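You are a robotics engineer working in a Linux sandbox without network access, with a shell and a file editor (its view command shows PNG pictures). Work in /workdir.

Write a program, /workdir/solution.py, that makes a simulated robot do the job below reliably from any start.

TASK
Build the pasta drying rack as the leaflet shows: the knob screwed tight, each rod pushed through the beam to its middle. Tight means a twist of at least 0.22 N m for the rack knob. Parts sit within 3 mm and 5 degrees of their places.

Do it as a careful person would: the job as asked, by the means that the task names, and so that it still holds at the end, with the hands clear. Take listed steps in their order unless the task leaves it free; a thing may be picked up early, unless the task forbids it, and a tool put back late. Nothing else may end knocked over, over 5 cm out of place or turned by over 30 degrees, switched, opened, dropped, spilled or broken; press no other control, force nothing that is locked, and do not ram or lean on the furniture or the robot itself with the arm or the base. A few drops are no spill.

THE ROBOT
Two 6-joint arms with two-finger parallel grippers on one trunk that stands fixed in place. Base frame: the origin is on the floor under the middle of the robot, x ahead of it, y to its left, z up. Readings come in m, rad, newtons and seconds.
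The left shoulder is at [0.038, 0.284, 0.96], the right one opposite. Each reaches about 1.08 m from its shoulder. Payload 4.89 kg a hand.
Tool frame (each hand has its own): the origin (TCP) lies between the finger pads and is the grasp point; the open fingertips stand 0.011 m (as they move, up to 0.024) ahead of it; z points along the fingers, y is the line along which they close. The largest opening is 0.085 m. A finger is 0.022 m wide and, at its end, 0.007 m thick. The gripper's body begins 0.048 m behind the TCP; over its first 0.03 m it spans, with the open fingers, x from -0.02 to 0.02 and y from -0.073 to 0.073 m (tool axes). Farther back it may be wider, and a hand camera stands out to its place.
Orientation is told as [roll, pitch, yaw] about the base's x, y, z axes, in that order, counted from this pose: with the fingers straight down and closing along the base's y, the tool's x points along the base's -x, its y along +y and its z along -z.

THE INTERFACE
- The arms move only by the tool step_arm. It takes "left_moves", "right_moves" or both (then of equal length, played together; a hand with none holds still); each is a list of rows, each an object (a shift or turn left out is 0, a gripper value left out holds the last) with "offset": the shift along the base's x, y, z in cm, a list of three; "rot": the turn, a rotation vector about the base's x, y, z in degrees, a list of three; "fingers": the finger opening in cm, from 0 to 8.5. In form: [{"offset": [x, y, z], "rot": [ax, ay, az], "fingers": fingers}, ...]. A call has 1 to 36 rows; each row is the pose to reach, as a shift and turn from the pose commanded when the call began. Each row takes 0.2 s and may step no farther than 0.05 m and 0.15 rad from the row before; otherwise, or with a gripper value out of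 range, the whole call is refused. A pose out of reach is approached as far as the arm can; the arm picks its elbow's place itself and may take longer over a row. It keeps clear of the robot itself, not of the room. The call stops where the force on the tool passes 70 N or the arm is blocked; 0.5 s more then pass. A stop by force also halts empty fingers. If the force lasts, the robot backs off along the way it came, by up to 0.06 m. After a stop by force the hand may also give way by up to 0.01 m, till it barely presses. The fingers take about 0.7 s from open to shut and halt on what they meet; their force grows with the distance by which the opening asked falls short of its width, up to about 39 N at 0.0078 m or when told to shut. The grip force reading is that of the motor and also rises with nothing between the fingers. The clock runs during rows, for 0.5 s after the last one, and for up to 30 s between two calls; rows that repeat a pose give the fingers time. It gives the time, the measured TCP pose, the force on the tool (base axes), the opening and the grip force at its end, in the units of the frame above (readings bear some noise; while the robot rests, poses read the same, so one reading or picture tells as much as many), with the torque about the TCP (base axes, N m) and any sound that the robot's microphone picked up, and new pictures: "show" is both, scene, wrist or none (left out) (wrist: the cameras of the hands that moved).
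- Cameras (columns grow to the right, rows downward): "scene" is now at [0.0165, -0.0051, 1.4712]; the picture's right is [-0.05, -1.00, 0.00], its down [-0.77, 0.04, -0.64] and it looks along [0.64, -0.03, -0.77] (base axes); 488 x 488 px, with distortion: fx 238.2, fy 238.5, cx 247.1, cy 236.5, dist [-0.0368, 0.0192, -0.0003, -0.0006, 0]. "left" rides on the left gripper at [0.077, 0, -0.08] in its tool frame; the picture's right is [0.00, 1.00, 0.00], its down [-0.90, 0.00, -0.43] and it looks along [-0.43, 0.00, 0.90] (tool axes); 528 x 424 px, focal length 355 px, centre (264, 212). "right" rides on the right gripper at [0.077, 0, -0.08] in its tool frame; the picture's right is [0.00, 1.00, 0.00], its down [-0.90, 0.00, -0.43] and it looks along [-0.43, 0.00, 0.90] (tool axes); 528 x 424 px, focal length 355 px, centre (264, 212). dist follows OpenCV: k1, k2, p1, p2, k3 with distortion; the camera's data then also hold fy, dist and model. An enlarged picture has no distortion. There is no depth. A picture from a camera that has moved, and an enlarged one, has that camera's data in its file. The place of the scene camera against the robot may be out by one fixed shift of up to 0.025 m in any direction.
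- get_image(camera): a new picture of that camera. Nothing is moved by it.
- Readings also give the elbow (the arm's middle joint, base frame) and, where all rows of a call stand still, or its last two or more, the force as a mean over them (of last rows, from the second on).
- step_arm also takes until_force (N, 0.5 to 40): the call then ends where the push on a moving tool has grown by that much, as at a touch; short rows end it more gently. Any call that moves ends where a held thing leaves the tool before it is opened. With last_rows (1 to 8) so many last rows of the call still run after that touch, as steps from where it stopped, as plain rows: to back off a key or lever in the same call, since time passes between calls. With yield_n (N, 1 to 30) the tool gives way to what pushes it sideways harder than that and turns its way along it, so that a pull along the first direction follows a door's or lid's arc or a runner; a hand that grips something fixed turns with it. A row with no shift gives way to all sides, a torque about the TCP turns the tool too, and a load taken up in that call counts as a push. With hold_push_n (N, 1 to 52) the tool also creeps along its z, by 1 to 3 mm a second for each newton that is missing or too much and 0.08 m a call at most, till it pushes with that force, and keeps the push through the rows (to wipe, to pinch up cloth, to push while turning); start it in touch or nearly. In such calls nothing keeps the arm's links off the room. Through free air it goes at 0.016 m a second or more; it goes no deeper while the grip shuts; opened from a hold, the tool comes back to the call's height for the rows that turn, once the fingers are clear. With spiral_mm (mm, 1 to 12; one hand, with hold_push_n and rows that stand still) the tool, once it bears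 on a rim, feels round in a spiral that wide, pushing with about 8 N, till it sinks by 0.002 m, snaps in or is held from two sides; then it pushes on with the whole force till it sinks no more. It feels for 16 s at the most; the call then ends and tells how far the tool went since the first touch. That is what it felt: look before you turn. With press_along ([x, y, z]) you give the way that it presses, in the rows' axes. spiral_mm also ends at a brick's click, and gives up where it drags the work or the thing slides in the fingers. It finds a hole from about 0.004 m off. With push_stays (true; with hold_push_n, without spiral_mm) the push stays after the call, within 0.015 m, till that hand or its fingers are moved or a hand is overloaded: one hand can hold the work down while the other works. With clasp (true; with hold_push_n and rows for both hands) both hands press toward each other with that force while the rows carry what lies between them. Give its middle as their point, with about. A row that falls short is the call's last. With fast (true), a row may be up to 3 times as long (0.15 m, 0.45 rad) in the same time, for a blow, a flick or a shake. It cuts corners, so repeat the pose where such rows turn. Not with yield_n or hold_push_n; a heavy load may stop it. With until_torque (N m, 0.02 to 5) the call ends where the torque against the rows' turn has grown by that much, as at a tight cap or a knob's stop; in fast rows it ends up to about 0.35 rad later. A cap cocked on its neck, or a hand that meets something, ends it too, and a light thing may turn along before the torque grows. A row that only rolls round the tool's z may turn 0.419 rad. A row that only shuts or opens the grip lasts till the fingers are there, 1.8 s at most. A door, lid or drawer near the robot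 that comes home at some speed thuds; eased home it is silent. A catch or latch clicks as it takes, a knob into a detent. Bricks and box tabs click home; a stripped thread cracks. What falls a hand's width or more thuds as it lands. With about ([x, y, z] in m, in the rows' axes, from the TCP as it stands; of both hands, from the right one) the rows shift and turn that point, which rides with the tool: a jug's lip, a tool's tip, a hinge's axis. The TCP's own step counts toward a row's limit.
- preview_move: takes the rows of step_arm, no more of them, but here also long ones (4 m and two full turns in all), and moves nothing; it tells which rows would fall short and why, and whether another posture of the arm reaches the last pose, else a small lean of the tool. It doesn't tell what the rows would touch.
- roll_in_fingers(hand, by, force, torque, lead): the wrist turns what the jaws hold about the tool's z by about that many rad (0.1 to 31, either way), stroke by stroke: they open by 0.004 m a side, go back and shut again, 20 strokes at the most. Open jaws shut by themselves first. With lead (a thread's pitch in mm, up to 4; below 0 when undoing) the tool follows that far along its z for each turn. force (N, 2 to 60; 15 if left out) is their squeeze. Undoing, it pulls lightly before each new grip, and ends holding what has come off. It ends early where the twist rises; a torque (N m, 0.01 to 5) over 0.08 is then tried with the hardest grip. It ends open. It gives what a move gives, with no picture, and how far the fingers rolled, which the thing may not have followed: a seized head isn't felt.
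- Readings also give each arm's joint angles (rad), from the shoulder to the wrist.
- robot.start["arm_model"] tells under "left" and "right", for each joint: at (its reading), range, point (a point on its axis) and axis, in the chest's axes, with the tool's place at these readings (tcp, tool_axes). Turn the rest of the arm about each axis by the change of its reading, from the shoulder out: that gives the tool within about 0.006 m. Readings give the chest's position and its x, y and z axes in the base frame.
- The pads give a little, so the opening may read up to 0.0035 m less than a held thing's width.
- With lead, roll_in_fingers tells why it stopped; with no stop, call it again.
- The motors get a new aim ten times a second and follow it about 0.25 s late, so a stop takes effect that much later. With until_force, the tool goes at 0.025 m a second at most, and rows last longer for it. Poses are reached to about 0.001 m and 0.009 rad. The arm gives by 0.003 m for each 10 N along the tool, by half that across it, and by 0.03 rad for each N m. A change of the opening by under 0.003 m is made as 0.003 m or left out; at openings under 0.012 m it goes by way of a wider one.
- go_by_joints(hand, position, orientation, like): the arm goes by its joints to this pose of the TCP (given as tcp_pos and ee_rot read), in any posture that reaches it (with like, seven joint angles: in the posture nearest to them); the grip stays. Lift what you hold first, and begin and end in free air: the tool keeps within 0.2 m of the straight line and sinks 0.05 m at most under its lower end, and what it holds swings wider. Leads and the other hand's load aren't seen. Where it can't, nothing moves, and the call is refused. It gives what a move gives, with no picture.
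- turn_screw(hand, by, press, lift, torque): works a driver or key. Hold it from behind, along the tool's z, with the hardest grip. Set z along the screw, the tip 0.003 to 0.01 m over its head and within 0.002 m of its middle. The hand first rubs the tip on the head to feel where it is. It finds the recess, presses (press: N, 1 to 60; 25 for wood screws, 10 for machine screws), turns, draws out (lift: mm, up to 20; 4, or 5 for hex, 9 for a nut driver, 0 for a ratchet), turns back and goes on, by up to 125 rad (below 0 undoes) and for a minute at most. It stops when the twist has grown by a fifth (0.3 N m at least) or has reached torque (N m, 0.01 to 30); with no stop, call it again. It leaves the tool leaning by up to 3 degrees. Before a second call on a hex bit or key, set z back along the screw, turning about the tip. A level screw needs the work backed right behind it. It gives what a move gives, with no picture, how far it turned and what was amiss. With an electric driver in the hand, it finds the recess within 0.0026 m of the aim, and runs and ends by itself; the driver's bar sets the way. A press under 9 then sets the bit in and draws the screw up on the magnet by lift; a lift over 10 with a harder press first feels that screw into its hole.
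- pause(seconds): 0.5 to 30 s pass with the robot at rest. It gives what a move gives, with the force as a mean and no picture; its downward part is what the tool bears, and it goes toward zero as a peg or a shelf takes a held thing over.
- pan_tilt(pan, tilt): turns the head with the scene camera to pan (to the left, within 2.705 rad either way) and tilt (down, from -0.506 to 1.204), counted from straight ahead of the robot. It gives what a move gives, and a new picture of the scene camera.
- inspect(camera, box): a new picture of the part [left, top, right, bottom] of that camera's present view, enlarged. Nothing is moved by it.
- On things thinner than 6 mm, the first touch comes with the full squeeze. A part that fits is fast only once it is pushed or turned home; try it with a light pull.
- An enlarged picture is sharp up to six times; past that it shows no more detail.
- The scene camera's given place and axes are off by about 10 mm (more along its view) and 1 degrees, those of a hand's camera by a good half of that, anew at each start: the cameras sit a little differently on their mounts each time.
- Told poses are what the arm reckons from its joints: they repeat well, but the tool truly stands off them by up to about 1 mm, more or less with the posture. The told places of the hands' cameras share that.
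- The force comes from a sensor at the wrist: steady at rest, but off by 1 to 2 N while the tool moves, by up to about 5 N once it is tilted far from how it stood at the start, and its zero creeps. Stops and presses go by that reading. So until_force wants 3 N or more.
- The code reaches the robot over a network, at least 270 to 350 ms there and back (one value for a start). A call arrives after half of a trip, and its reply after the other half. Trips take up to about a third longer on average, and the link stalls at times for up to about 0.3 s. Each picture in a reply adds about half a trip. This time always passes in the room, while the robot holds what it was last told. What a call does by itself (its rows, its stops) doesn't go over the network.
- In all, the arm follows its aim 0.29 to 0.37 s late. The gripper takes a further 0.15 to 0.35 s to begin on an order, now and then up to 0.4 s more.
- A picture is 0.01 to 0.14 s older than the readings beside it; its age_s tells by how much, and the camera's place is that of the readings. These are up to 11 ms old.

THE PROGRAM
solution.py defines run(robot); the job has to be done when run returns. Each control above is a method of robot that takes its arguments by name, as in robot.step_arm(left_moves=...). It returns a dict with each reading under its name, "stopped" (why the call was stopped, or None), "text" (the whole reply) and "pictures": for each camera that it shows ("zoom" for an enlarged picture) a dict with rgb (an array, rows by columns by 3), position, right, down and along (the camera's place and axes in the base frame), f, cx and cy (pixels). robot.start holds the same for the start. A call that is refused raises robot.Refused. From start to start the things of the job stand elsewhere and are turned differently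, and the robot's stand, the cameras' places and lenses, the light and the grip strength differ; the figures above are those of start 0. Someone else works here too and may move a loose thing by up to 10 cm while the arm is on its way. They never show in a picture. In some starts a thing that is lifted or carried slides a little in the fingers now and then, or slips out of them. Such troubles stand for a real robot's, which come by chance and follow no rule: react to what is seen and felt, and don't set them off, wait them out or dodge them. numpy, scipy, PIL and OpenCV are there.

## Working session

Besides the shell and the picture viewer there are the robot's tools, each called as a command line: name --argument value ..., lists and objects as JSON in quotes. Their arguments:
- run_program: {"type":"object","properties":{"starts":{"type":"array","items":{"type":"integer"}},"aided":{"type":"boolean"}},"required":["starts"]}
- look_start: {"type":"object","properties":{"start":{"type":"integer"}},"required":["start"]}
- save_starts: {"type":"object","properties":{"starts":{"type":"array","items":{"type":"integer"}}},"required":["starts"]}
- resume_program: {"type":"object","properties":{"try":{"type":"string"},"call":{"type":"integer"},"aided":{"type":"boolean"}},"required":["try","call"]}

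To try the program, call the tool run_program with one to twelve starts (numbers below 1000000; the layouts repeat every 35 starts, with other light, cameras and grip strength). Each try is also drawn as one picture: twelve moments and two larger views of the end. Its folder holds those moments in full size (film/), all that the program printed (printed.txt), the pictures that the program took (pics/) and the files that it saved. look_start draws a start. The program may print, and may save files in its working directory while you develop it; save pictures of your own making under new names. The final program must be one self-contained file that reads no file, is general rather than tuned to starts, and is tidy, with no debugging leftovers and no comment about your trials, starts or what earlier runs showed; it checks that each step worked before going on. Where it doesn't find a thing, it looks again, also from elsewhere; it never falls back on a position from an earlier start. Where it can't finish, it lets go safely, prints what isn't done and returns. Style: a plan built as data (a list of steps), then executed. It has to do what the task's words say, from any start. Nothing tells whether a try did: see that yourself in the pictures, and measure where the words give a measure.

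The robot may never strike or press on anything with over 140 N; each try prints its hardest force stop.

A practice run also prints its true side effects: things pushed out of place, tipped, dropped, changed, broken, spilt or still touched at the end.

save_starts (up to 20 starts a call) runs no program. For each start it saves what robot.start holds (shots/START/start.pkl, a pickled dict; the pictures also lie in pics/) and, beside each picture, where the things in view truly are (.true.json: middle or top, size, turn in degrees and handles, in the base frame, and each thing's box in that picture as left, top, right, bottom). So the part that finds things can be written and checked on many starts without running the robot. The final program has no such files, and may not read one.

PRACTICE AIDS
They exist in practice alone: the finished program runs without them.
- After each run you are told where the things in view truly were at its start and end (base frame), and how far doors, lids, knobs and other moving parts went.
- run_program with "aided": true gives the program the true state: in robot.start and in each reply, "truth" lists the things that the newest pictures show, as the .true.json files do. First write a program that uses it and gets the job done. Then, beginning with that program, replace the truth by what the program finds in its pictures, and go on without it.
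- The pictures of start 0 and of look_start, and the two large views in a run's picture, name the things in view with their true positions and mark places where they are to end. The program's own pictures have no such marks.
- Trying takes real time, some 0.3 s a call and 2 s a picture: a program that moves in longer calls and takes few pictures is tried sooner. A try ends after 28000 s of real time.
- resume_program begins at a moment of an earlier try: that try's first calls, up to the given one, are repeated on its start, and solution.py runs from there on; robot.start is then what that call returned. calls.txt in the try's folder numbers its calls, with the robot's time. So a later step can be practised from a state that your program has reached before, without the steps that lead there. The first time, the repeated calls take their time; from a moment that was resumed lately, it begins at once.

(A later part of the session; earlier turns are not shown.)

```bash
cd /workdir/dev; cat f_find.py
```

```text
# ---------------------------------------------------------------- finding things on the table

CELL = 0.003
FAR = 1.02   # nothing is put down beyond this, where the leaflet and other things stand
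GRID = np.stack(np.meshgrid(np.arange(0.45, 1.16, CELL), np.arange(-0.75, 0.75, CELL), indexing="ij"), -1)


def corners(blocks):
    return fill(blocks, 1.0)[:, :3]


def greenness(rgb):
    """In glare, where green and blue run into the camera's limit, only red tells the table from what lies on it."""
    red, green, blue = np.moveaxis(rgb, -1, 0)
    glare = np.clip((green - 230) / 20, 0, 1)
    return np.clip((green - red - (1 - glare) * np.maximum(blue - red, 0)) / (green + red + 10), -0.01, 0.06)


def plan_view(views, height, shade=greenness):
    """The shade of each cell of the table's plan at this height, mainly as the nearest view has it; NaN if unseen."""
    points = np.dstack([GRID, np.full(GRID.shape[:2], height)])
    total, weights = np.zeros((2, *GRID.shape[:2]))
    for view in views:
        image = shade(view.smooth)
        for screen in view.screens:
            box = corners([screen])
            if apply(inv(view.camera), box)[:, 2].min() > 0.005:
                cv2.fillConvexPoly(image, cv2.convexHull(np.round(view.pixels(box)).astype(np.int32)), np.nan)
        seen = cv2.remap(image, view.pixels(points).astype(np.float32), None, cv2.INTER_LINEAR, borderValue=np.nan)
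        weight = np.isfinite(seen) * norm(points - view.camera[:3, 3], axis=2) ** -12
        total, weights = total + weight * np.nan_to_num(seen), weights + weight
    return (total / np.where(weights > 0, weights, np.nan)).astype(np.float32)


def table_edges(views, top):
    """The lines (normal and offset) that bound the green table top."""
    green = plan_view(views, top)
    patches = cv2.connectedComponents(cv2.erode((green > 0.015).astype(np.uint8), np.ones((3, 3))))[1]
    sure = np.bincount(patches[green > 0.04], minlength=patches.max() + 1)
    sure[0] = 0
    return ConvexHull(GRID[(sure > 0.15 * sure.max())[patches]]).equations


def stencil(kind, yaw, halo):
    """Weights that answer to the thing's footprint and, by the weight of the halo, to bare table all round it."""
    half = int(norm(corners(kind.blocks)[:, :2], axis=1).max() / CELL) + 6
    cells = np.stack(np.meshgrid(*[CELL * np.arange(-half, half + 1)] * 2, indexing="ij"), -1) @ turn(Z, yaw)[:2, :2]
    if kind.period:
        out = np.min([np.max(np.abs(cells - b.frame[:2, 3]) - b.half[:2], -1) for b in kind.blocks], 0)
    else:
        out = norm(cells, axis=-1) - kind.width / 2
    inside, around = np.clip(0.5 - out / CELL, 0, 1), np.clip(2 - np.abs(out - 0.009) / CELL, 0, 1)
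    return (inside / inside.sum() - halo * around / around.sum()).astype(np.float32) / (1 + halo)


def spread_out(rgb):
    """Colours on a scale on which glare doesn't squeeze their differences."""
    return np.log((20 + rgb) / (275 - rgb))


def opened(plan, size):
    """The plan without what is narrower than this; what reaches its border goes on beyond."""
    cells = int(size / CELL) | 1
    disc = cv2.getStructuringElement(cv2.MORPH_ELLIPSE, (cells, cells))
    return cv2.morphologyEx(np.pad(plan, cells, "edge"), cv2.MORPH_OPEN, disc)[cells:-cells, cells:-cells]


def within(edges, margin):
    return np.max(GRID @ edges[:, :2].T + edges[:, 2], -1) < -margin


def solidity(kind, views, height, edges):
    """1 for the cells that look like a thing, -1 for bare table. Narrow things are told against the table beside them."""
    if kind in (BASE, REST):
        return np.nan_to_num(1 - 2 * np.clip(plan_view(views, height) / 0.05, 0, 1))
    tint = np.float32((1.7, -3.4, 1.7) if kind is SPACER else (2.2, -2.2, 0))
    plan = plan_view(views, height, lambda rgb: spread_out(rgb) @ tint)
    seen = np.isfinite(plan) & within(edges, -0.001)
    table = np.median(plan[seen])
    plan = np.where(seen, np.maximum(plan, table - 0.4), table)
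    return seen * np.clip(2 * (plan - opened(plan, 0.09)) - 1.3, -1, 1).astype(np.float32)


def likely_places(kind, plan, level, edges, count, halo=1):
    """The poses at which the plan looks most like the thing, and how much."""
    on_table = within(edges, 0.015)
    yaws = np.arange(0, kind.period or 1, 2.5 if kind is ROD else 4)
    answers = np.stack([cv2.filter2D(plan * on_table, -1, stencil(kind, yaw, halo), borderType=cv2.BORDER_CONSTANT)
                        for yaw in yaws])
    best = answers.max(0) * on_table
    for _ in range(count):
        cell = np.unravel_index(best.argmax(), best.shape)
        at = pose((*GRID[cell], level)) @ turn(Z, yaws[answers[:, cell[0], cell[1]].argmax()])
        yield at, best[cell]
        local = (GRID - GRID[cell]) @ at[:2, :2]
        best[np.all(np.abs(local) < np.maximum(0.7 * kind.blocks[0].half[:2], 0.015), -1)] = 0


def flattened(thing, top):
    """The pose nearest to a thing's in which it lies flat on the table or, a rod, on its rest."""
    levels = top + np.array([ROD_RADIUS, RAIL_TOP] if thing.kind is ROD else [thing.kind.level])
    level = min(levels, key=lambda z: abs(z - thing.pose[2, 3]))
    return pose((*thing.pose[:2, 3], level)) @ turn(Z, heading(thing.pose[:, 0]))


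def lies_flat(thing, top):
    flat = placed(flattened(thing, top), thing.kind.blocks)
    return norm(corners(thing.blocks()) - corners(flat), axis=1).max() < 0.0045


def overlaps(thing, others):
    frame, half = thing.blocks()[0]
    axis = carried(frame, np.linspace(-1, 1, 21)[:, None] * (half[0], 0, 0, 0))
    return np.mean(clearance(axis[:, None], [b for other in others for b in other.blocks()]) < 0.001) > 0.4


def glimpse(kind, views, at, known):
    """Fits a thing that lies flat at about this pose, in the view that shows most of it beside the known things."""
    screens = [b for thing in known if {kind, thing.kind} != {ROD, REST} for b in thing.blocks(0.005)]
    view = max((view.behind(screens) for view in views),
               key=lambda v: len(visible_outline(v, kind.outline, at)[0]) ** 2 / norm((v.camera - at)[:3, 3]))
    return fit(kind.outline, [view], at,
               (0.01, 0.01, 0.01 if kind in (BASE, ROD) else 0, 0, 0, 3 if kind.period else 0), 0.007)


def still_there(thing, views, top, others):
    fitted = glimpse(thing.kind, views, thing.pose, others)
    distance, angle = gap(fitted.pose, thing.pose)
    return lies_flat(thing, top) and fitted.support > PLAUSIBLE and distance < 0.01 and angle < 3


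def find(kind, views, top, edges, known, count):
    """Up to so many things of this kind that the views show lying flat beside the known ones."""
    screens = [b for thing in known if {kind, thing.kind} != {ROD, REST} for b in thing.blocks(0.005)]
    ends = [np.eye(4)] + [shift(x=POST_TOP) @ turn(Z, 180)] * (kind is POST)
    level = top + (ROD_RADIUS + RAIL_TOP) / 2 if kind is ROD else top + kind.level
    plan = solidity(kind, [view.behind(screens) for view in views],
                    level + kind.blocks[0].frame[2, 3] + 0.7 * kind.blocks[0].half[2], edges)
    candidates, found = [], []
    for at, likeness in likely_places(kind, plan, level, edges, count + 3):
        fitted = max((glimpse(kind, views, at @ end, known) for end in ends), key=lambda f: (f.support - 0.5) * f.count)
        if likeness > 0.4 and fitted.support > PLAUSIBLE:
            candidates.append((likeness * fitted.support, Thing(kind, fitted.pose)))
    for _, thing in sorted(candidates, key=lambda entry: -entry[0]):
        if kind is not BASE:
            thing.pose = flattened(thing, top)
        if not overlaps(thing, known + found):
            found.append(thing)
    return found[:count]


def blobs(views, height, shade, width):
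    """How far patches of about this width stand out in the plan by a shade of the colours."""
    plan = plan_view(views, height, lambda rgb: shade(spread_out(rgb)))
    plan = np.fmax(plan, np.nanmedian(plan))
    return opened(plan, 0.4 * width) - opened(plan, 2 * width)


# The knob is dark and reddish, the spacer bright and without colour. Colour holds in sunlight, brightness under a cast.
SHADES = {KNOB: [lambda c: -c.min(-1), lambda c: c[..., 0] - c[..., 1]],
          SPACER: [lambda c: c.min(-1), lambda c: c.min(-1) - 0.85 * c.max(-1)]}


def suspects(kind, views, top, edges, known):
    """Where a part may lie that isn't clear of all else: narrow things on the green, spots of its colour anywhere."""
    views = [view.behind(b for thing in known if kind.period or thing.kind is not BASE for b in thing.blocks(0.003))
             for view in views]
    if kind in SHADES:
        plans = [blobs(views, top + 0.03, shade, kind.width) for shade in SHADES[kind]]
    else:
        plan = solidity(kind, views, top + 0.015, edges)
        plans = [plan * (opened(plan, 2 * kind.blocks[0].half[1] + 0.02) <= -0.5)]
    near = (GRID[..., 0] < FAR) & (np.abs(GRID[..., 1]) < 0.65)
    ranks = zip(*(likely_places(kind, plan * near, top + kind.level, edges, 4, kind in SHADES) for plan in plans))
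    return [at for rank in ranks for at, _ in rank]


ATTITUDES = {POST: [np.eye(4), turn(Z, 180)], BEAM: [turn(X, roll) for roll in (0, 90, 180, 270)],
             SPACER: [np.eye(4)] + [turn(Z, yaw) @ turn(Y, tilt)
                                    for yaw in range(0, 180, 30) for tilt in (45, -45, 90)],
             KNOB: [np.eye(4), turn(Y, 180)] + [turn(Z, yaw) @ turn(Y, tilt)
                                                for yaw in range(0, 360, 45) for tilt in (55, 90, 135)]}


def recognise(kind, views, at, known):
    """The part that lies about here or somewhat higher, in any attitude and maybe on others; None if there is none."""
    at = at @ kind.blocks[0].frame
    spread = (0.024, 0.008), (0.015, 0.003), (0.024, 0.004), None, (12, 2), (4, 2)
    moves = shift(z=0.02) @ (lattice(*spread) if kind.period else lattice((0.021, 0.003), (0.021, 0.003), spread[2]))
    core = np.linspace(-0.8, 0.8, 5)[:, None] * (kind.blocks[0].half[0] * bool(kind.period), 0, 0, 0)
    moves = moves[clearance(carried(at @ moves, core), [b for thing in known for b in thing.blocks()]) > 0.001]
    freedom = (0.005, 0.003, 0.003, 5 * (kind is not ROD), 2, 2) if kind.period else (0.003, 0.003, 0.003, 12, 12, 12)
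    blur = np.clip(0.001 * pixels_per_metre(views[0], kind.outline, at), 1.5, 8)
    fits, starts = [], 8 if kind is ROD else 4 if kind.period else 2
    for attitude in ATTITUDES.get(kind, [np.eye(4)]) if len(moves) else []:
        own = attitude @ inv(kind.blocks[0].frame)
        for start in sweep(views, moved(kind.outline, own), at, moves, blur, starts, 120):
            fitted = fit(moved(kind.outline, own), views, start, freedom, 0.003)
            backed = fitted.support > 0.75 or kind is ROD and fitted.quality > 0.6
            if backed and fitted.count > 60 and not overlaps(Thing(kind, fitted.pose @ own), known):
                fits.append(fitted._replace(pose=fitted.pose @ own))
    return Thing(kind, max(fits, key=lambda f: f.support + f.weakest).pose) if fits else None
```

```bash
cd /workdir/dev; cat g_bench.py
```

```text
# ---------------------------------------------------------------- the rack, and how its parts are held

@dataclass(eq=False)
class Seat:
    """A part's place in the rack. The rack's frame lies on top of the post, x along the beam."""
    kind: Kind
    pose: np.ndarray
    side: str = "left"   # the hand that brings the part
    entry: float = 0.0   # how far over its place the part meets the socket or the stud
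    hover: float = 0.0   # how far over that it is aimed
    rest: float = 0.0    # how far over its place it comes to rest
    drop: float = 0.002  # from how far over that it may be let go

    def blocks(self, rack, grow=0.0):
        return placed(rack @ self.pose, self.kind.blocks, grow)


STUD, DECK = STUD_TOP - POST_TOP, BEAM_TOP - NOTCH_DEPTH
BASE_SEAT = Seat(BASE, shift(z=-POST_TOP - SOCKET_FLOOR))
POST_SEAT = Seat(POST, shift(z=-POST_TOP) @ turn(Y, -90), entry=BOSS_TOP - SOCKET_FLOOR, hover=0.012)
BEAM_SEAT = Seat(BEAM, shift(z=-NOTCH_DEPTH), entry=STUD + NOTCH_DEPTH, hover=0.008)
SPACER_SEAT = Seat(SPACER, shift(z=DECK) @ turn(Z, 30), entry=STUD - DECK, hover=0.015, drop=0.012)
KNOB_SEAT = Seat(KNOB, shift(z=DECK + SPACER_TOP) @ turn(Z, 30), entry=STUD - DECK - SPACER_TOP, hover=0.015,
                 rest=0.006)
ROD_SEATS = [Seat(ROD, shift(x, 0, HOLE_HEIGHT - NOTCH_DEPTH) @ turn(Z, 90), "right") for x in HOLES]
SEATS = [BASE_SEAT, POST_SEAT, BEAM_SEAT, SPACER_SEAT, KNOB_SEAT, *ROD_SEATS]

HOVER, LIFT, SIDE_STEP = 0.08, 0.06, 0.05
SAG = 0.06   # room under a carried rod, in case that it droops
STAND_OFF = 0.042   # how near to the beam's middle the fingers come with a rod
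TOP_VIEW = hand_pose((-0.04, 0, 0.14), 0, -20)   # of the left hand on the rack
ROD_VIEW = hand_pose((-0.089, 0, 0.126), 0, -25)   # of the right hand on a rod in its seat
SQUARE_VIEW = hand_pose((0, -0.13, 0.17), 90, -14)   # of the right hand on the beam and the base
STEADY_HOLD = hand_pose((0, 0, -0.1), 0, -80)   # of the left hand on the post, under the beam
ROD_WAY = [(-0.08, 0.11), (-0.16, 0.06), (-0.16, -0.009), (-0.143, -0.009)]   # along and over the hole's axis


def before(seat):
    return SEATS[:SEATS.index(seat)]


def rack_outline(seats):
    """The edges near the top of the post, with these parts in their seats."""
    def crown_outline(eye):
        out = []
        for seat in seats:
            edges = moved(seat.kind.outline, seat.pose)(eye)
            others = [b for other in seats if other is not seat for b in other.blocks(np.eye(4), -0.0002)]
            out.append(edges[(edges[:, 2] > -0.03) & ~hidden(edges[:, :3], eye, others)])
        return np.vstack(out)
    return crown_outline


def stations(seat, rack, tool):
    """The poses that the tool, at this pose on the part, passes on its way into the seat and out again."""
    home = rack @ seat.pose @ tool
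    if seat.kind is ROD:
        *way, home = [rack @ seat.pose @ shift(x, 0, z) @ tool for x, z in ROD_WAY + [(-STAND_OFF, 0)]]
    else:
        way = [shift(z=seat.entry + seat.hover) @ home @ shift(y=side * SIDE_STEP) for side in (1, -1)]
    return np.array(way + [home, home @ shift(z=-LIFT)])


Grasp = namedtuple("Grasp", "tool opening cost")


def grasps(kind, point, fingers, leans, yaws=(0,), offsets=(0,)):
    """Poses of the tool in a part's frame. fingers: how low their tips reach and their opening, from roomy to tight."""
    out = []
    for (rank, (floor, opening)), lean, yaw, offset in product(enumerate(fingers), leans, yaws, offsets):
        tool = hand_pose(point + offset * X, yaw, lean)
        balls = carried(tool, hand_balls(kind.width))
        tool = tool @ shift(z=(np.min(balls[:, 2] - balls[:, 3]) - floor) / -tool[2, 2])
        out.append(Grasp(tool, opening, 2 * rank + abs(lean) / 25 + 60 * abs(offset)))
    return out


def all_round(kind, height, beyond):
    """Grasps on a round part from all sides, with the fingertips so far beyond this height on its axis."""
    return [Grasp(hand_pose(height * Z, 0, lean) @ shift(z=beyond - fingertip(kind.width)), kind.width + 0.012, 0)
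            for lean in range(-180, 180, 15)]


def tipped(kind, degrees, up=Z):
    """The change of a part's pose as it tips by so much on the table: a long one about its length."""
    middle, half = kind.blocks[0]
    axes = turn(X if kind.period else Y, degrees)
    rise = (np.abs(up @ axes[:3, :3]) - np.abs(up)) @ half * (kind is not ROD)
    return pose(rise * up) @ middle @ axes @ inv(middle)


LEANS = (0, -15, -28, 15, 30, 45, 60)
ROLLS = {ROD: range(-40, 41, 5), POST: (0, 25, -25), BEAM: (0, 18, -18, 28, -28)}
FINGERS = {BASE: [(0.0225, OPEN)], POST: [(-0.009, 0.045), (-0.003, 0.033)], BEAM: [(0.008, 0.045), (0.013, 0.034)],
           SPACER: [(0.001, 0.04), (0.001, 0.033)], KNOB: [(0.006, 0.05), (0.009, 0.042)],
           ROD: [(-0.0138, 0.028), (-0.009, 0.024), (-0.004, 0.02)]}
TO_CARRY = {BASE: grasps(BASE, 0.028 * Z, FINGERS[BASE], LEANS[:5]),
            POST: grasps(POST, 0.12 * X, FINGERS[POST], LEANS, (0, 180)),
            BEAM: grasps(BEAM, 0.02 * Z, FINGERS[BEAM], LEANS),
            SPACER: grasps(SPACER, 0.011 * Z, FINGERS[SPACER] + [(0.004, 0.032)], LEANS),
            KNOB: grasps(KNOB, 0.016 * Z, FINGERS[KNOB], LEANS),
            ROD: grasps(ROD, 0 * X, FINGERS[ROD][-1:], LEANS, offsets=(0, 0.05, -0.05, 0.09, -0.09))}
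TO_BUILD = {POST: grasps(POST, 0.08 * X, FINGERS[POST][:1], (45,)),
            BEAM: grasps(BEAM, 0.02 * Z, FINGERS[BEAM], (0, -10)),
            SPACER: grasps(SPACER, 0.004 * Z, FINGERS[SPACER], (0, -15)),
            KNOB: grasps(KNOB, 0.016 * Z, FINGERS[KNOB], (0,)),
            ROD: grasps(ROD, 0 * X, FINGERS[ROD], (-32,))}
# A fallen knob or spacer is turned about the line on which the fingers close, a fallen beam is taken by its top edges.
# Spacer and beam may be set down tipped so far that they fall on the next face. STAGES: these tilts, the best first.
TO_RIGHT = {KNOB: all_round(KNOB, 0.0145, 0.006), SPACER: all_round(SPACER, SPACER_TOP / 2, 0.005) + TO_CARRY[SPACER],
            BEAM: [grasp._replace(tool=inv(tipped(BEAM, roll)) @ grasp.tool)
                   for roll, floor, opening in ((0, 0.013, 0.04), (90, 0.018, 0.036), (-90, 0.018, 0.036),
                                                (180, 0.022, 0.032))
                   for grasp in grasps(BEAM, 0.02 * Z, [(floor, opening)], LEANS[:5],
                                       offsets=(0.026, -0.026, 0.07, -0.07))]}
STAGES = {KNOB: (0, 90), SPACER: (0, 40, 140), BEAM: (0, 34, 124, 90, 180)}


def spins(kind, up=Z):
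    """The turns under which a lying part can be taken, and what speaks against each.

    A long part that lies far off is taken with the hand leaning sideways; a square one tips up as the fingers shut.
    """
    turns, costs = [], []
    for yaw, roll in product(np.arange(0, 360, kind.period or 15), ROLLS.get(kind, [0])):
        turns.append(turn(Z, yaw) @ tipped(kind, roll, up @ turn(Z, yaw)[:3, :3]))
        costs.append(abs(roll) / (25 if kind is ROD else 5) if kind.period else 10 * abs(up @ turns[-1][:3, 1]))
    return np.array(turns), np.array(costs)


# ---------------------------------------------------------------- the work place

PARKS = {"left": hand_pose((0.5, 0.55, 1.1)), "right": hand_pose((0.5, -0.55, 1.1))}
FIRST_GUESS_OF_TOP = 0.74


class Bench:
    """The two hands, and what is known of the table and the things on it."""

    def __init__(self, robot):
        readings = dict(robot.start)
        self.hands = {side: Hand(robot, readings, side) for side in PARKS}
        self.top, self.edges, self.back = FIRST_GUESS_OF_TOP, None, FAR + 0.04
        self.loose, self.built, self.rack = [], [], None

    def lying(self, kind):
        return [thing for thing in self.loose if thing.kind is kind]

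    def place(self, seat):
        return self.rack @ seat.pose

    def open_seats(self):
        return [seat for seat in SEATS if seat not in self.built]

    def things(self, without=None):
        """All known things, loose or built."""
        return ([thing for thing in self.loose if thing is not without]
                + [Thing(seat.kind, self.place(seat)) for seat in self.built])

    def lacking(self, kind):
        """How many things of this kind are neither built nor known to lie about."""
        return sum(seat.kind is kind for seat in self.open_seats()) + (kind is REST) - len(self.lying(kind))

    def strays(self):
        """The loose things that have fallen over or on others, the highest first."""
        return sorted((thing for thing in self.loose if not lies_flat(thing, self.top)),
                      key=lambda thing: -thing.pose[2, 3])

    def furniture(self):
        return [block((0.5, -1.2, 0.6), (1.5, 1.2, self.top - 0.003)), block((self.back, -1.2, 0.6), (1.5, 1.2, 1.3)),
                block((0.6, 0.7, 0.6), (1.5, 1.2, 1.0)), block((0.6, -0.8, 0.6), (1.5, -1.2, 1.0))]

    def blocks(self, without=None, grow=0.0):
        """The blocks of all loose and built parts but this one."""
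        return ([b for thing in self.loose if thing is not without for b in thing.blocks(grow)]
                + [b for seat in self.built if seat is not without for b in seat.blocks(self.rack, grow)])

    def surroundings(self, thing):
        """What a hand has to keep clear of at a loose thing; the fingers may come down to what a stray one lies on."""
        return self.furniture() + placed(shift(z=-0.004 * (thing in self.strays())), self.blocks(thing))

    def steadying_arm(self, rack):
        left = self.hands["left"]
        return left.blocks(left.arm.solve([rack @ STEADY_HOLD])[0][0])

    def surroundings_at(self, seat, thing, berth=0.015, steadied=True):
        """The same by the time that this seat's turn has come."""
        gone = {other.kind for other in before(seat) if other not in self.built} - {ROD}
        others = [b for other in self.loose if other is not thing and other.kind not in gone for b in other.blocks()]
        rack = [b for other in before(seat) for b in other.blocks(self.rack, berth * (other is not BASE_SEAT))]
        arm = self.steadying_arm(self.rack) if steadied and seat.kind is ROD else []
        return self.furniture() + others + rack + arm

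    def clutter(self):
        """Blocks that cover all places where a part may be, for as long as these aren't known."""
        seats = self.open_seats()[:1] if self.built else []
        return ([block((0.5, -1.2, 0.6), (1.5, 1.2, self.top + 0.05))]
                + [b for seat in seats for b in seat.blocks(self.rack)])

    def go(self, side, tool, opening=None, avoid=()):
        """Brings a hand to a pose, with the other one out of the way."""
        (other,) = PARKS.keys() - {side}
        if not self.hands[other].steadying:
            self.park(other)
        self.travel(side, tool, opening, avoid)
        return self.hands[side]

    def travel(self, side, tool, opening=None, avoid=()):
        hand, (other,) = self.hands[side], [hand for hand in self.hands.values() if hand.side != side]
        if hand.steadying:
            hand.let_go(0.06)
        table = block((0.5, -1.2, 0.6), (1.5, 1.2, self.top))
        hand.travel(tool, [table, *self.furniture(), *self.blocks(), *other.blocks(other.angles), *avoid], opening)

    def park(self, side):
        if gap(self.hands[side].tool, PARKS[side])[0] > 0.02:
            self.travel(side, PARKS[side], OPEN)

    def inside(self, points):
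        """How far each set of points keeps within the table's edges."""
        return -np.max(points[..., :2] @ self.edges[:, :2].T + self.edges[:, 2], (-1, -2))

    def take_stock(self, views):
        """At first finds all things in the views; later, follows the rack and forgets what isn't where it lay."""
        first = self.edges is None
        self.edges = table_edges(views, self.top)
        if self.built:
            for base in find(BASE, views, self.top, self.edges, self.things()[len(self.loose) + 1:], 1):
                rack = self.rack_on(flattened(base, self.top))
                distance, angle = gap(rack, self.rack)
                if distance > 0.006 or angle > 3:
                    self.rack = rack
        self.loose = [thing for thing in self.loose if still_there(thing, views, self.top, self.things(thing))]
        for kind in filter(self.lacking, KINDS if first else [REST]):
            for thing in find(kind, views, self.top, self.edges, self.things(), self.lacking(kind)):
                self.top = thing.pose[2, 3] if kind is BASE else self.top
                self.note(thing)

    def note(self, thing):
        self.loose.append(thing)
        self.back = max(self.back, corners(thing.blocks())[:, 0].max() + 0.03)

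    def rack_on(self, base):
        """The rack's frame over a base at this pose, turned as nearly as can be like the present one."""
        return min(base @ spins(BASE)[0] @ inv(BASE_SEAT.pose), key=lambda rack: gap(rack, self.rack)[1])


# ---------------------------------------------------------------- planning

Pick = namedtuple("Pick", "cost side thing spin grasp goal")


def efforts(hand, places, grasp, blocks):
    """For each of a part's poses: how awkward it is to take the part or to leave it there."""
    tools = places @ grasp.tool
    out = hand.effort(tools, grasp.opening, blocks)
    for further, opening in ((tools @ shift(z=-HOVER), OPEN), (shift(z=LIFT) @ tools, grasp.opening)):
        good = np.isfinite(out)
        if good.any():
            out[good] = np.maximum(out[good], hand.effort(further[good], opening, blocks))
    return out


def plan_take(bench, side, thing, grasp, blocks):
    turns, costs = spins(thing.kind, thing.pose[2, :3])
    costs = costs + grasp.cost + efforts(bench.hands[side], thing.pose @ turns, grasp, blocks)
    for tool in bench.hands[side].in_vain:
        costs += 5 * (norm((thing.pose @ turns @ grasp.tool - tool) * (0.02, 0.02, 0.02, 1), axis=(1, 2)) < 0.005)
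    return Pick(costs.min(), side, thing, turns[costs.argmin()], grasp, None)


def cheapest(picks):
    return min((pick for pick in picks if np.isfinite(pick.cost)), key=lambda pick: pick.cost, default=None)


def serves(bench, seat, rack, tool, opening):
    """Does the seat's hand, at this pose on its part, get it into a rack that stands there?"""
    blocks = bench.furniture() + [b for other in before(seat) for b in other.blocks(rack, -0.003)]
    return np.isfinite(bench.hands[seat.side].effort(stations(seat, rack, tool), opening, blocks, 0)).all()


def grasps_into(bench, seat, rack):
    return [grasp for grasp in TO_BUILD[seat.kind] if serves(bench, seat, rack, grasp.tool, grasp.opening)]


def workable(bench, rack):
    """Do the hands reach all that there is to do on a rack that stands there?"""
    holds = rack @ np.array([TOP_VIEW, STEADY_HOLD @ shift(z=-HOVER), STEADY_HOLD])
    return (np.isfinite(bench.hands["left"].effort(holds, OPEN, bench.furniture())).all()
            and all(grasps_into(bench, seat, rack) for seat in SEATS[1:]))


def due(bench, kind):
    """The parts to choose from. A rod that has left the rest goes first, since the growing rack may cover it."""
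    return [thing for thing in bench.lying(kind) if thing.pose[2, 3] < bench.top + 0.011] or bench.lying(kind)


def plan_fetch(bench, seat):
    """The best way to take a part for this seat from where it lies, or None."""
    usable = grasps_into(bench, seat, bench.rack)
    return cheapest(plan_take(bench, seat.side, thing, grasp, bench.surroundings_at(seat, thing))
                    for thing in due(bench, seat.kind) for grasp in usable)


def free_spots(bench, kind, without, near):
    """Poses at which such a thing lies clear of all else and of the rack's site, and what speaks against each."""
    middle = kind.blocks[0].frame[0, 3] * X
    grid = lattice((0.21, 0.03), (0.6, 0.03), None, None, None, (180, 15 if kind.period else 30))
    spots = shift(0.8, 0, bench.top + kind.level) @ grid @ pose(-middle)
    ends = carried(spots, fill(kind.blocks, 1.0))
    inside = np.where(ends[..., 0].max(1) < FAR, bench.inside(ends), 0)
    spots, inside = spots[inside > 0.025], inside[inside > 0.025]
    site = BASE_SEAT.blocks(bench.rack) if kind is not BASE and bench.rack is not None else []
    apart = clearance(carried(spots, fill(kind.blocks, 0.03)), bench.blocks(without) + site)
    away = norm((spots @ pose(middle))[:, :2, 3] - near[:2], axis=1)
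    costs = 40 * np.maximum(0.06 - apart, 0) + 30 * np.maximum(0.06 - inside, 0) + 5 * away
    return spots[apart > 0.03], costs[apart > 0.03]


def plan_put(hand, grasp, goals, costs, blocks):
    """The cost of the best of these goals for a thing that is held so, and that goal."""
    order = np.argsort(costs)[:np.count_nonzero(np.isfinite(costs))]
    if not len(order):
        return np.inf, None
    order = np.unique(order[(np.linspace(0, 1, 300) ** 2 * (len(order) - 1)).round().astype(int)])
    costs = costs[order] + efforts(hand, goals[order], grasp, blocks)
    return costs.min(), goals[order][costs.argmin()] if np.isfinite(costs.min()) else None


def plan_carry(bench, thing, goals, costs):
    """The best way to bring a thing to one of the goals, or None. The hand keeps well off the rack where it can."""
    roomy, tight = (bench.surroundings(thing) + [b for seat in bench.built[1:] for b in seat.blocks(bench.rack, berth)]
                    for berth in (0.015, 0.004))
    usable = TO_RIGHT[thing.kind] if thing.kind in TO_RIGHT and thing in bench.strays() else TO_CARRY[thing.kind]
    for blocks in [roomy, tight][:len(bench.built) or 1]:
        takes, best = [plan_take(bench, side, thing, grasp, blocks) for side in bench.hands for grasp in usable], None
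        for take in sorted(takes, key=lambda pick: pick.cost):
            if np.isfinite(take.cost) and (best is None or take.cost + costs.min() < best.cost):
                cost, goal = plan_put(bench.hands[take.side], take.grasp, goals, costs, roomy)
                best = cheapest([take._replace(cost=take.cost + cost, goal=goal), *filter(None, [best])])
        if best:
            return best
    return None


def plan_handy(bench, thing):
    """A way to lay a part where its hand can take it for the rack, or at least carry it on; else toward the rack."""
    seat = next(seat for seat in bench.open_seats() if seat.kind is thing.kind)
    spots, costs = free_spots(bench, thing.kind, thing, thing.blocks()[0].frame[:3, 3])
    if not len(spots):
        return None
    direct = grasps_into(bench, seat, bench.rack)
    direct = direct[-1:] if thing.kind is ROD else direct[:1]
    elsewhere = np.where(norm((spots - thing.pose)[:, :3, 3], axis=1) < 0.05, np.inf, 0)
    for usable, berth, ban in ((direct, 0.05, 0), (direct, 0.025, elsewhere),
                               (TO_CARRY[thing.kind][::5], 0.02, elsewhere)):
        blocks = bench.surroundings_at(seat, thing, berth, usable is direct)
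        ease = np.min([efforts(bench.hands[seat.side], spots, grasp, blocks) for grasp in usable], 0, initial=np.inf)
        pick = plan_carry(bench, thing, spots, costs + ease + ban)
        if pick:
            return pick
    return plan_carry(bench, thing, spots, costs + elsewhere + 10 * norm((spots - bench.rack)[:, :2, 3], axis=1))


def plan_rehouse(bench, thing):
    """A way to make a part handy or, where the fingers don't get at it, to move one of its neighbours."""
    neighbours = [other for other in bench.loose if other is not thing and other.kind not in (BASE, REST)
                  and clearance(fill(other.blocks()), thing.blocks()) < 0.03]
    return next(filter(None, (plan_handy(bench, part) for part in [thing] + neighbours)), None)


def plan_right(bench, thing):
    """A way to lay a stray part flat on a free spot or, where one go won't do, to turn it nearer to that."""
    spots, costs = free_spots(bench, thing.kind, thing, thing.blocks()[0].frame[:3, 3])
    costs, picks = costs + 30 * np.maximum(spots[:, 0, 3] - (FAR - 0.12), 0), []   # it may tumble on, out of reach
    for stage, tilt in enumerate(STAGES.get(thing.kind, [0]) if len(spots) else []):
        goals = np.vstack([spots @ tipped(thing.kind, degrees) for degrees in (tilt, -tilt)])
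        averted = (1 + goals[:, 0, 2]) * (thing.kind is KNOB)   # a lying knob is best taken with its top to the robot
        picks.append(plan_carry(bench, thing, goals, np.tile(costs, 2) + stage * (4 + 3 * averted)))
    return cheapest(filter(None, picks))


def plan_looks(bench, hand, thing):
    """The cost of the best two poses from which the hand's camera sees a thing from unlike sides, and these poses."""
    middle, points = thing.blocks()[0].frame, fill(thing.blocks(), 0.03)[:, :3] + 0.02 * Z
    tools = np.array([hand_pose(middle[:3, 3], yaw, lean) @ shift(z=-away)
                      for yaw, lean, away in product(range(0, 360, 20), range(-30, 61, 15), (0.12, 0.18, 0.26))])
    costs = hand.effort(tools, OPEN, bench.surroundings(None) + bench.clutter(), 0.02)
    ways = (tools @ hand.mount - middle)[:, :3, 3]
    view, screens = View(hand.lens, None), bench.blocks(grow=-0.002)
    for k in np.flatnonzero(np.isfinite(costs)):
        view.camera, view.screens = tools[k] @ hand.mount, screens + placed(tools[k], finger_screens(OPEN))
        costs[k] += 5 * norm(ways[k]) - 10 * np.mean(view.sees(points))
    ways = (ways / norm(ways, axis=1)[:, None] @ middle[:3, :3])[:, bool(thing.kind.period):]
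    apart = norm(ways[:, None] - ways, axis=2)
    pairs = np.where(apart > 0.25, costs[:, None] + costs - 20 * np.minimum(apart, 0.5), np.inf)
    return pairs.min(), tools[list(np.unravel_index(pairs.argmin(), pairs.shape))]
```

```bash
cd /workdir/dev; sed -n 1,330p h_steps.py
```

```text
# ---------------------------------------------------------------- handling

def locate(bench, hand, thing, rise=0.0005):
    """Measures a loose thing from close by."""
    view = hand.look(thing.blocks(0.01)).behind(bench.blocks(thing))
    level = pose(thing.pose[:3, 3]) @ turn(Z, heading(thing.pose[:, 0]))
    own, tilt = inv(level) @ thing.pose, 0.5 if thing.kind is ROD else 0
    pointed = thing.kind.period or abs(own[2, 2]) < 0.9
    freedom = (0.005, 0.005, rise, 0, tilt, 2 if pointed else 0)
    fitted = track(moved(thing.kind.outline, own), [view], level, freedom, 0.005,
                   lattice((0.012, 0.002), (0.012, 0.002), None, None, None, (4, 1) if pointed else None))
    if min(fitted.support, fitted.weakest + 0.2) < PLAUSIBLE:
        raise Trouble(f"the {thing.kind.name} isn't where it lay")
    thing.pose = fitted.pose @ own


def examine(bench, kind, at):
    """Looks at a place from two sides. Returns the part that lies there, in whatever attitude, or None."""
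    plans = {side: plan_looks(bench, hand, Thing(kind, at)) for side, hand in bench.hands.items()}
    side = min(plans, key=lambda side: plans[side][0])
    if not np.isfinite(plans[side][0]):
        return None
    tall = [b for b in bench.blocks() if corners([b])[:, 2].max() > at[2, 3] + 0.1]
    views = [bench.go(side, tool, OPEN, bench.clutter()).look(placed(at, kind.blocks, 0.03)).behind(tall)
             for tool in plans[side][1]]
    return recognise(kind, views, at, bench.things())


def close_on(hand, kind, place, grasp):
    """Lowers the fingers round a part and shuts them."""
    tool = place @ grasp.tool
    hand.way_out = tool @ shift(z=-LIFT)
    hand.in_vain.append(tool)
    if gap(hand.target, tool)[0] > 0.04 or abs(hand.opening - grasp.opening) > 0.003:
        hand.glide(tool @ shift(z=-0.035), opening=grasp.opening)
    if hand.straight(tool, rest=2, until_force=6):
        if gap(hand.tool, tool)[0] > 0.004:
            raise Trouble(f"the fingers met something on their way to the {kind.name}")
        hand.glide(hand.target @ shift(z=-0.001))
    hand.set_fingers(0)
    half = kind.blocks[0].half
    if abs(hand.opening - kind.width * np.abs(grasp.tool[:3, 1]) @ half / half[1]) > 0.003:
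        hand.set_fingers(grasp.opening)
        raise Trouble(f"the fingers missed the {kind.name}")
    hand.in_vain.pop()
    miss = (inv(tool) @ hand.tool)[:3, 3]
    hand.held, hand.grip, hand.home = kind, shift(-miss[0], 0, -miss[2]) @ inv(grasp.tool), place


def take(bench, pick):
    """Looks at a thing and picks it up, unless it lies too far off for the grasp. If it slides, it is laid back."""
    thing, planned = pick.thing, pick.thing.pose
    hand = bench.go(pick.side, planned @ pick.spin @ pick.grasp.tool @ shift(z=-HOVER), OPEN)
    bench.loose.remove(thing)
    locate(bench, hand, thing, 0.002 if thing.kind is ROD else 0.0005)
    distance, angle = gap(planned, thing.pose)
    if distance > 0.008 or angle > 4:
        bench.loose.append(thing)
        return False
    close_on(hand, thing.kind, thing.pose @ pick.spin, pick.grasp)
    hand.way_out = shift(z=LIFT) @ hand.target
    hand.glide(hand.way_out, 0.012, rest=1)
    taken = hand.grip
    hand.regard()
    distance, angle = gap(taken, hand.grip)
    if (distance > 0.004 or angle > 6) and thing.pose[2, 2] > 0.9995:
        put(bench, pick.side, hand.home, pick.grasp.opening)
        bench.loose[-1] = thing
        return False
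    return True


def put(bench, side, place, opening):
    """Sets the held thing down."""
    def tool(height):
        return shift(z=height) @ place @ inv(hand.grip)

    hand = bench.hands[side]
    bench.go(side, tool(0.05))
    hand.regard()
    hand.way_out = tool(0.05)
    if not hand.straight(tool(0.012), until_force=6):
        hand.straight(tool(-0.01), 0.002, until_force=4)
    bench.loose.append(Thing(hand.held, place))
    if (hand.tool @ hand.grip)[2, 3] > place[2, 3] + 0.012:
        raise Trouble(f"something lies where the {hand.held.name} is to go")
    hand.let_go(opening)


def lay_down(bench, hand):
    """Lays the held thing back, or on another free spot; if the hand can't set it down flat, just where it is."""
    hand.regard()
    opening = min(OPEN, hand.held.width + 0.014)
    spots, costs = free_spots(bench, hand.held, None, hand.tool[:3, 3])
    if hand.home is not None:
        spots, costs, hand.home = np.vstack([[hand.home], spots]), np.r_[-1, costs], None
    grasp = Grasp(shift(z=0.004) @ inv(hand.grip), opening, 0)
    place = plan_put(hand, grasp, spots, costs, bench.surroundings(None))[1]
    if place is not None:
        put(bench, hand.side, place, opening)
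    elif len(spots):
        way = spots[costs.argmin()][:3, 3] - (hand.tool @ hand.grip)[:3, 3]
        bench.go(hand.side, pose(way * (1, 1, 0)) @ hand.target)
        hand.straight(pose((way[2] - 0.02) * Z) @ hand.target, 0.005, until_force=4)
        hand.let_go(opening)


def carry(bench, pick):
    for side in PARKS.keys() - {pick.side}:
        bench.park(side)
    if take(bench, pick):
        put(bench, pick.side, pick.goal, pick.grasp.opening)


def rehouse(bench, things):
    pick = next(filter(None, (plan_rehouse(bench, thing) for thing in things)), None)
    if not pick:
        raise Trouble(f"neither hand can move the {things[0].kind.name}")
    carry(bench, pick)


def fetch(bench, seat):
    """Takes a part for this seat. Returns the grasp, or None if it first had to be moved or seen anew."""
    if not grasps_into(bench, seat, bench.rack):
        raise Trouble("the rack stands out of reach")
    pick = plan_fetch(bench, seat)
    if not pick:
        return rehouse(bench, due(bench, seat.kind))
    if seat.kind is ROD:
        steady_rack(bench)
    return pick.grasp if take(bench, pick) else None


def regard(bench, seat, *views):
    """Measures how the part for this seat sits in the fingers, and makes sure that it can be brought in so."""
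    hand = bench.hands[seat.side]
    if not hand.regard(*views):
        raise Trouble(f"the {seat.kind.name} isn't to be seen in the fingers")
    turned = min(gap(inv(grasp.tool), hand.grip)[1] for grasp in TO_BUILD[seat.kind])
    if turned > 25 or turned > 5 and not serves(bench, seat, bench.rack, inv(hand.grip), hand.opening):
        raise Trouble(f"the {seat.kind.name} has turned too far in the fingers")


def sight(bench, hand, over, outline, guess):
    """Measures something on top of the rack from both sides of a pose of the tool."""
    views = []
    for side in (1, -1):
        hand.glide(over @ shift(y=side * SIDE_STEP), rest=3)
        view = hand.look(placed(bench.rack, [upright_block(0.025, 0.025, -0.015, 0.065)]))
        views.append(view.behind(hand.load(view.tool, 0.001)))
    fitted = track(outline, views, guess, (0.003, 0.003, 0.003, 0.2, 0.2, 1), 0.003, lattice(*[(0.012, 0.0015)] * 3))
    if fitted.support < PLAUSIBLE:
        raise Trouble("the top of the rack doesn't look as it should")
    return fitted.pose


def aim_at_socket(bench, seat, over):
    hand = bench.hands[seat.side]
    hand.glide(over, rest=3)
    views = [hand.look(), hand.look(placed(bench.place(POST_SEAT), [lying_block(0.015, 0.03, 0.06)]))]
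    regard(bench, seat, views[1])
    fitted = track(BASE.outline, [view.behind(hand.load(view.tool, 0.001)) for view in views], bench.place(BASE_SEAT),
                   (0.003, 0.003, 0.002, 0.2, 0.2, 1), 0.003, lattice((0.012, 0.002), (0.012, 0.002)))
    if fitted.support < PLAUSIBLE:
        raise Trouble("the base isn't where it stood")
    bench.rack = fitted.pose @ inv(BASE_SEAT.pose)


def aim_at_stud(bench, seat, over):
    hand = bench.hands[seat.side]
    bench.rack = sight(bench, hand, over, rack_outline(bench.built), bench.rack)
    hand.glide(over, rest=2)
    regard(bench, seat)


def lower(bench, seat):
    """Brings the held part over its seat and lowers it till it is home; where it catches, it aims anew."""
    def tool(height, aside=(0, 0)):
        return bench.rack @ shift(*aside, height) @ seat.pose @ inv(hand.grip)

    def height():
        return (inv(bench.rack) @ hand.tool @ hand.grip - seat.pose)[2, 3]

    hand, over = bench.hands[seat.side], seat.entry + seat.hover
    bench.go(seat.side, tool(over + 0.03) if seat is POST_SEAT else tool(over) @ shift(0, SIDE_STEP, -0.005))
    regard(bench, seat)
    for aside in 0.001 * np.array([(0, 0), (0, 0), (1, 0), (-1, 0), (0, 1), (0, -1), (2, 0), (-2, 0)]):
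        (aim_at_socket if seat is POST_SEAT else aim_at_stud)(bench, seat, tool(over))
        hand.way_out = tool(over)
        hand.settle(tool(seat.entry + 0.003, aside), hand.grip[:3, 3], -Z)
        hand.straight(tool(-0.005, aside), 0.003, until_force=5)
        if seat.rest + 0.0015 < height() < seat.entry - 0.01:
            hand.straight(tool(-0.008, aside), 0.002, until_force=12)
        if seat is BEAM_SEAT:
            hand.regard(hand.look().behind(POST_SEAT.blocks(bench.rack, 0.002)[1:]))
        if height() < seat.rest + seat.drop:
            return
        hand.glide(tool(over), 0.005)
    raise Trouble(f"the {seat.kind.name} doesn't go home")


def run_down(hand):
    """Screws the knob down till the twist rises, and draws the fingers back."""
    hand.held = None
    for _ in range(4):
        if hand.call("roll_in_fingers", hand=hand.side, by=25, lead=1.0, force=15, torque=0.08)["stopped"]:
            break
    hand.aim = hand.told
    hand.let_go(0.055)


TIGHT = 0.33   # N m; half as much again as is asked for
STEADYING_PUSH = 15   # N; keeps the rack from turning on the table


def wring(hand):
    """Turns the gripped knob in small steps till the twist says that it is tight."""
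    def step(degrees, push=STEADYING_PUSH):
        hand.call("step_arm", **{f"{hand.side}_moves": [{"rot": [0, 0, -degrees]}] * 3}, hold_push_n=push)
        return float(hand.read("torque")[2])

    zero = (step(0) + step(0)) / 2
    twists, turned = [0.0, 0.0], 0.0
    while np.mean(twists[-2:]) < TIGHT and turned < 75:
        degrees = float(np.clip((TIGHT - max(twists)) / 0.03, 1.5, 8))
        turned += degrees
        twists.append(step(degrees) - zero)
    step(-1.5, 1)
    hand.aim = hand.told
    return np.mean(twists[-2:]) >= TIGHT


def find_beam(bench, view, freedom=(0.005, 0.005, 0.002, 0.5, 0.5, 2), reach=0.005, least=-1):
    """Measures where the rack stands. A view with no more than the least count of points on the beam is passed over."""
    view = view.behind([b for seat in bench.built[3:] for b in seat.blocks(bench.rack, 0.001)])
    moves = lattice(*[(4 * spread, 0.002) if spread else None for spread in freedom[:2]], None, None, None,
                    (3 * freedom[5], 1.5))
    fitted = track(BEAM.outline, [view], bench.place(BEAM_SEAT), freedom, reach, moves)
    if fitted.support > PLAUSIBLE:
        bench.rack = fitted.pose @ inv(BEAM_SEAT.pose)
    elif fitted.count > least:
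        raise Trouble("the beam isn't where it was")


def steady_rack(bench):
    """The left hand takes hold of the post, so that the rack doesn't give way to the rods."""
    if bench.hands["left"].steadying:
        return
    find_beam(bench, bench.go("left", bench.rack @ TOP_VIEW, OPEN).look())
    hold = bench.rack @ STEADY_HOLD
    hand = bench.go("left", hold @ shift(z=-HOVER), 0.06)
    hand.way_out = hand.target
    if hand.straight(hold, 0.005, rest=2, until_force=3):
        raise Trouble("the fingers met something on their way to the post")
    hand.steadying = True
    hand.set_fingers(0)
    if abs(hand.opening - POST.width) > 0.003:
        raise Trouble("the fingers missed the post")


def thread(bench, seat):
    """Aims the held rod at its hole and pushes it in as far as the fingers allow. Returns where its middle then is."""
    def tool(along, up=0.0):
        return bench.place(seat) @ shift(along, 0, up) @ inv(hand.grip)

    hand, touch = bench.hands[seat.side], -ROD_HALF - BEAM_SIDE
    over_beam = [b for other in bench.built if other.kind in (BEAM, ROD)
                 for b in other.blocks(shift(z=SAG) @ bench.rack)]
    bench.go(seat.side, tool(*ROD_WAY[0]), avoid=over_beam)
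    for _ in range(4):
        above = hand.look()
        regard(bench, seat, above)
        find_beam(bench, above.behind(hand.load(above.tool, 0.001)))
        hand.glide([tool(*station) for station in ROD_WAY], rest=3)
        hand.way_out = tool(*ROD_WAY[2])
        whole = hand.look()
        near = hand.look(placed(bench.place(seat), [block((-0.04, -0.015, -0.015), (0, 0.015, 0.015))]))
        aimed = hand.grip
        if hand.regard(whole, near) and gap(aimed, hand.grip)[1] < 1:
            find_beam(bench, near.behind(hand.load(near.tool, 0.0005)), (0.002, 0, 0.002, 0, 0, 0), 0.002, 20)
            hand.way_out = tool(ROD_WAY[2][0])
            hand.settle(tool(touch - 0.004), apply(hand.grip, ROD_HALF * X), bench.place(seat)[:3, 0])
            if not hand.straight(tool(touch + 0.012), 0.003, until_force=5):
                hand.straight(tool(-STAND_OFF), 0.005, rest=2, until_force=10)
                offset = (inv(bench.place(seat)) @ hand.tool @ hand.grip)[0, 3]
                if offset > -STAND_OFF - 0.008:
                    return offset
        hand.glide(hand.way_out, 0.008, rest=2)
        hand.way_out = None
        regard(bench, seat)
        hand.glide([tool(*station) for station in ROD_WAY[1::-1]], rest=3)
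    raise Trouble("the rod doesn't go into its hole")


def droop(offset):
    """How a rod tips in its hole: by all the play, once its middle is out of the beam."""
    return turn(Y, np.degrees(PLAY / BEAM_SIDE) * np.sign(offset) * (abs(offset) > BEAM_SIDE))


def rod_offset(views, place):
    """How far the rod in this hole stands off its middle, or None if the views show no rod there."""
    fits = [(fit(moved(ROD.outline, shift(offset, 0, -PLAY)), views, place @ droop(offset),
                 (0.01, 0, 0, 0, 0.3, 0.7), 0.003), offset) for offset in np.r_[-0.12:0.051:0.005, -0.012:0.0121:0.002]]
    best, offset = max(fits, key=lambda trial: (trial[0].support + trial[0].weakest - 1) * trial[0].count)
    return offset + (inv(place) @ best.pose)[0, 3] if best.support > 0.7 and best.weakest > PLAUSIBLE else None


def rod_offsets(bench, seats, lookout):
    view = bench.go("right", lookout @ ROD_VIEW, OPEN).look()
    find_beam(bench, view)
    return [rod_offset([view.behind(bench.blocks(seat))], bench.place(seat)) for seat in seats]


def measure_rod(bench, seat):
    """The offset of the rod in this seat, from the first of several places that shows it; None if none does."""
    lookouts = [bench.place(seat) @ shift(*move)
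                for move in ((0, 0, 0), (-0.04, 0, 0.05), (-0.01, 0.05, 0), (-0.01, -0.05, 0))]
    offsets = (offset for lookout in lookouts for offset in rod_offsets(bench, [seat], lookout))
    return next((offset for offset in offsets if offset is not None), None)


def centre(bench, seat, offset):
    """Takes a rod near its end, holds it level so that it doesn't bind, and slides it to its middle."""
    steady_rack(bench)
    grasp, hold = TO_BUILD[ROD][0], max(-0.1, -0.16 - offset)
    place = bench.place(seat) @ droop(offset) @ shift(x=offset + hold)
    hand = bench.go(seat.side, place @ grasp.tool @ shift(z=-0.035), grasp.opening)
    close_on(hand, ROD, place, grasp)
```

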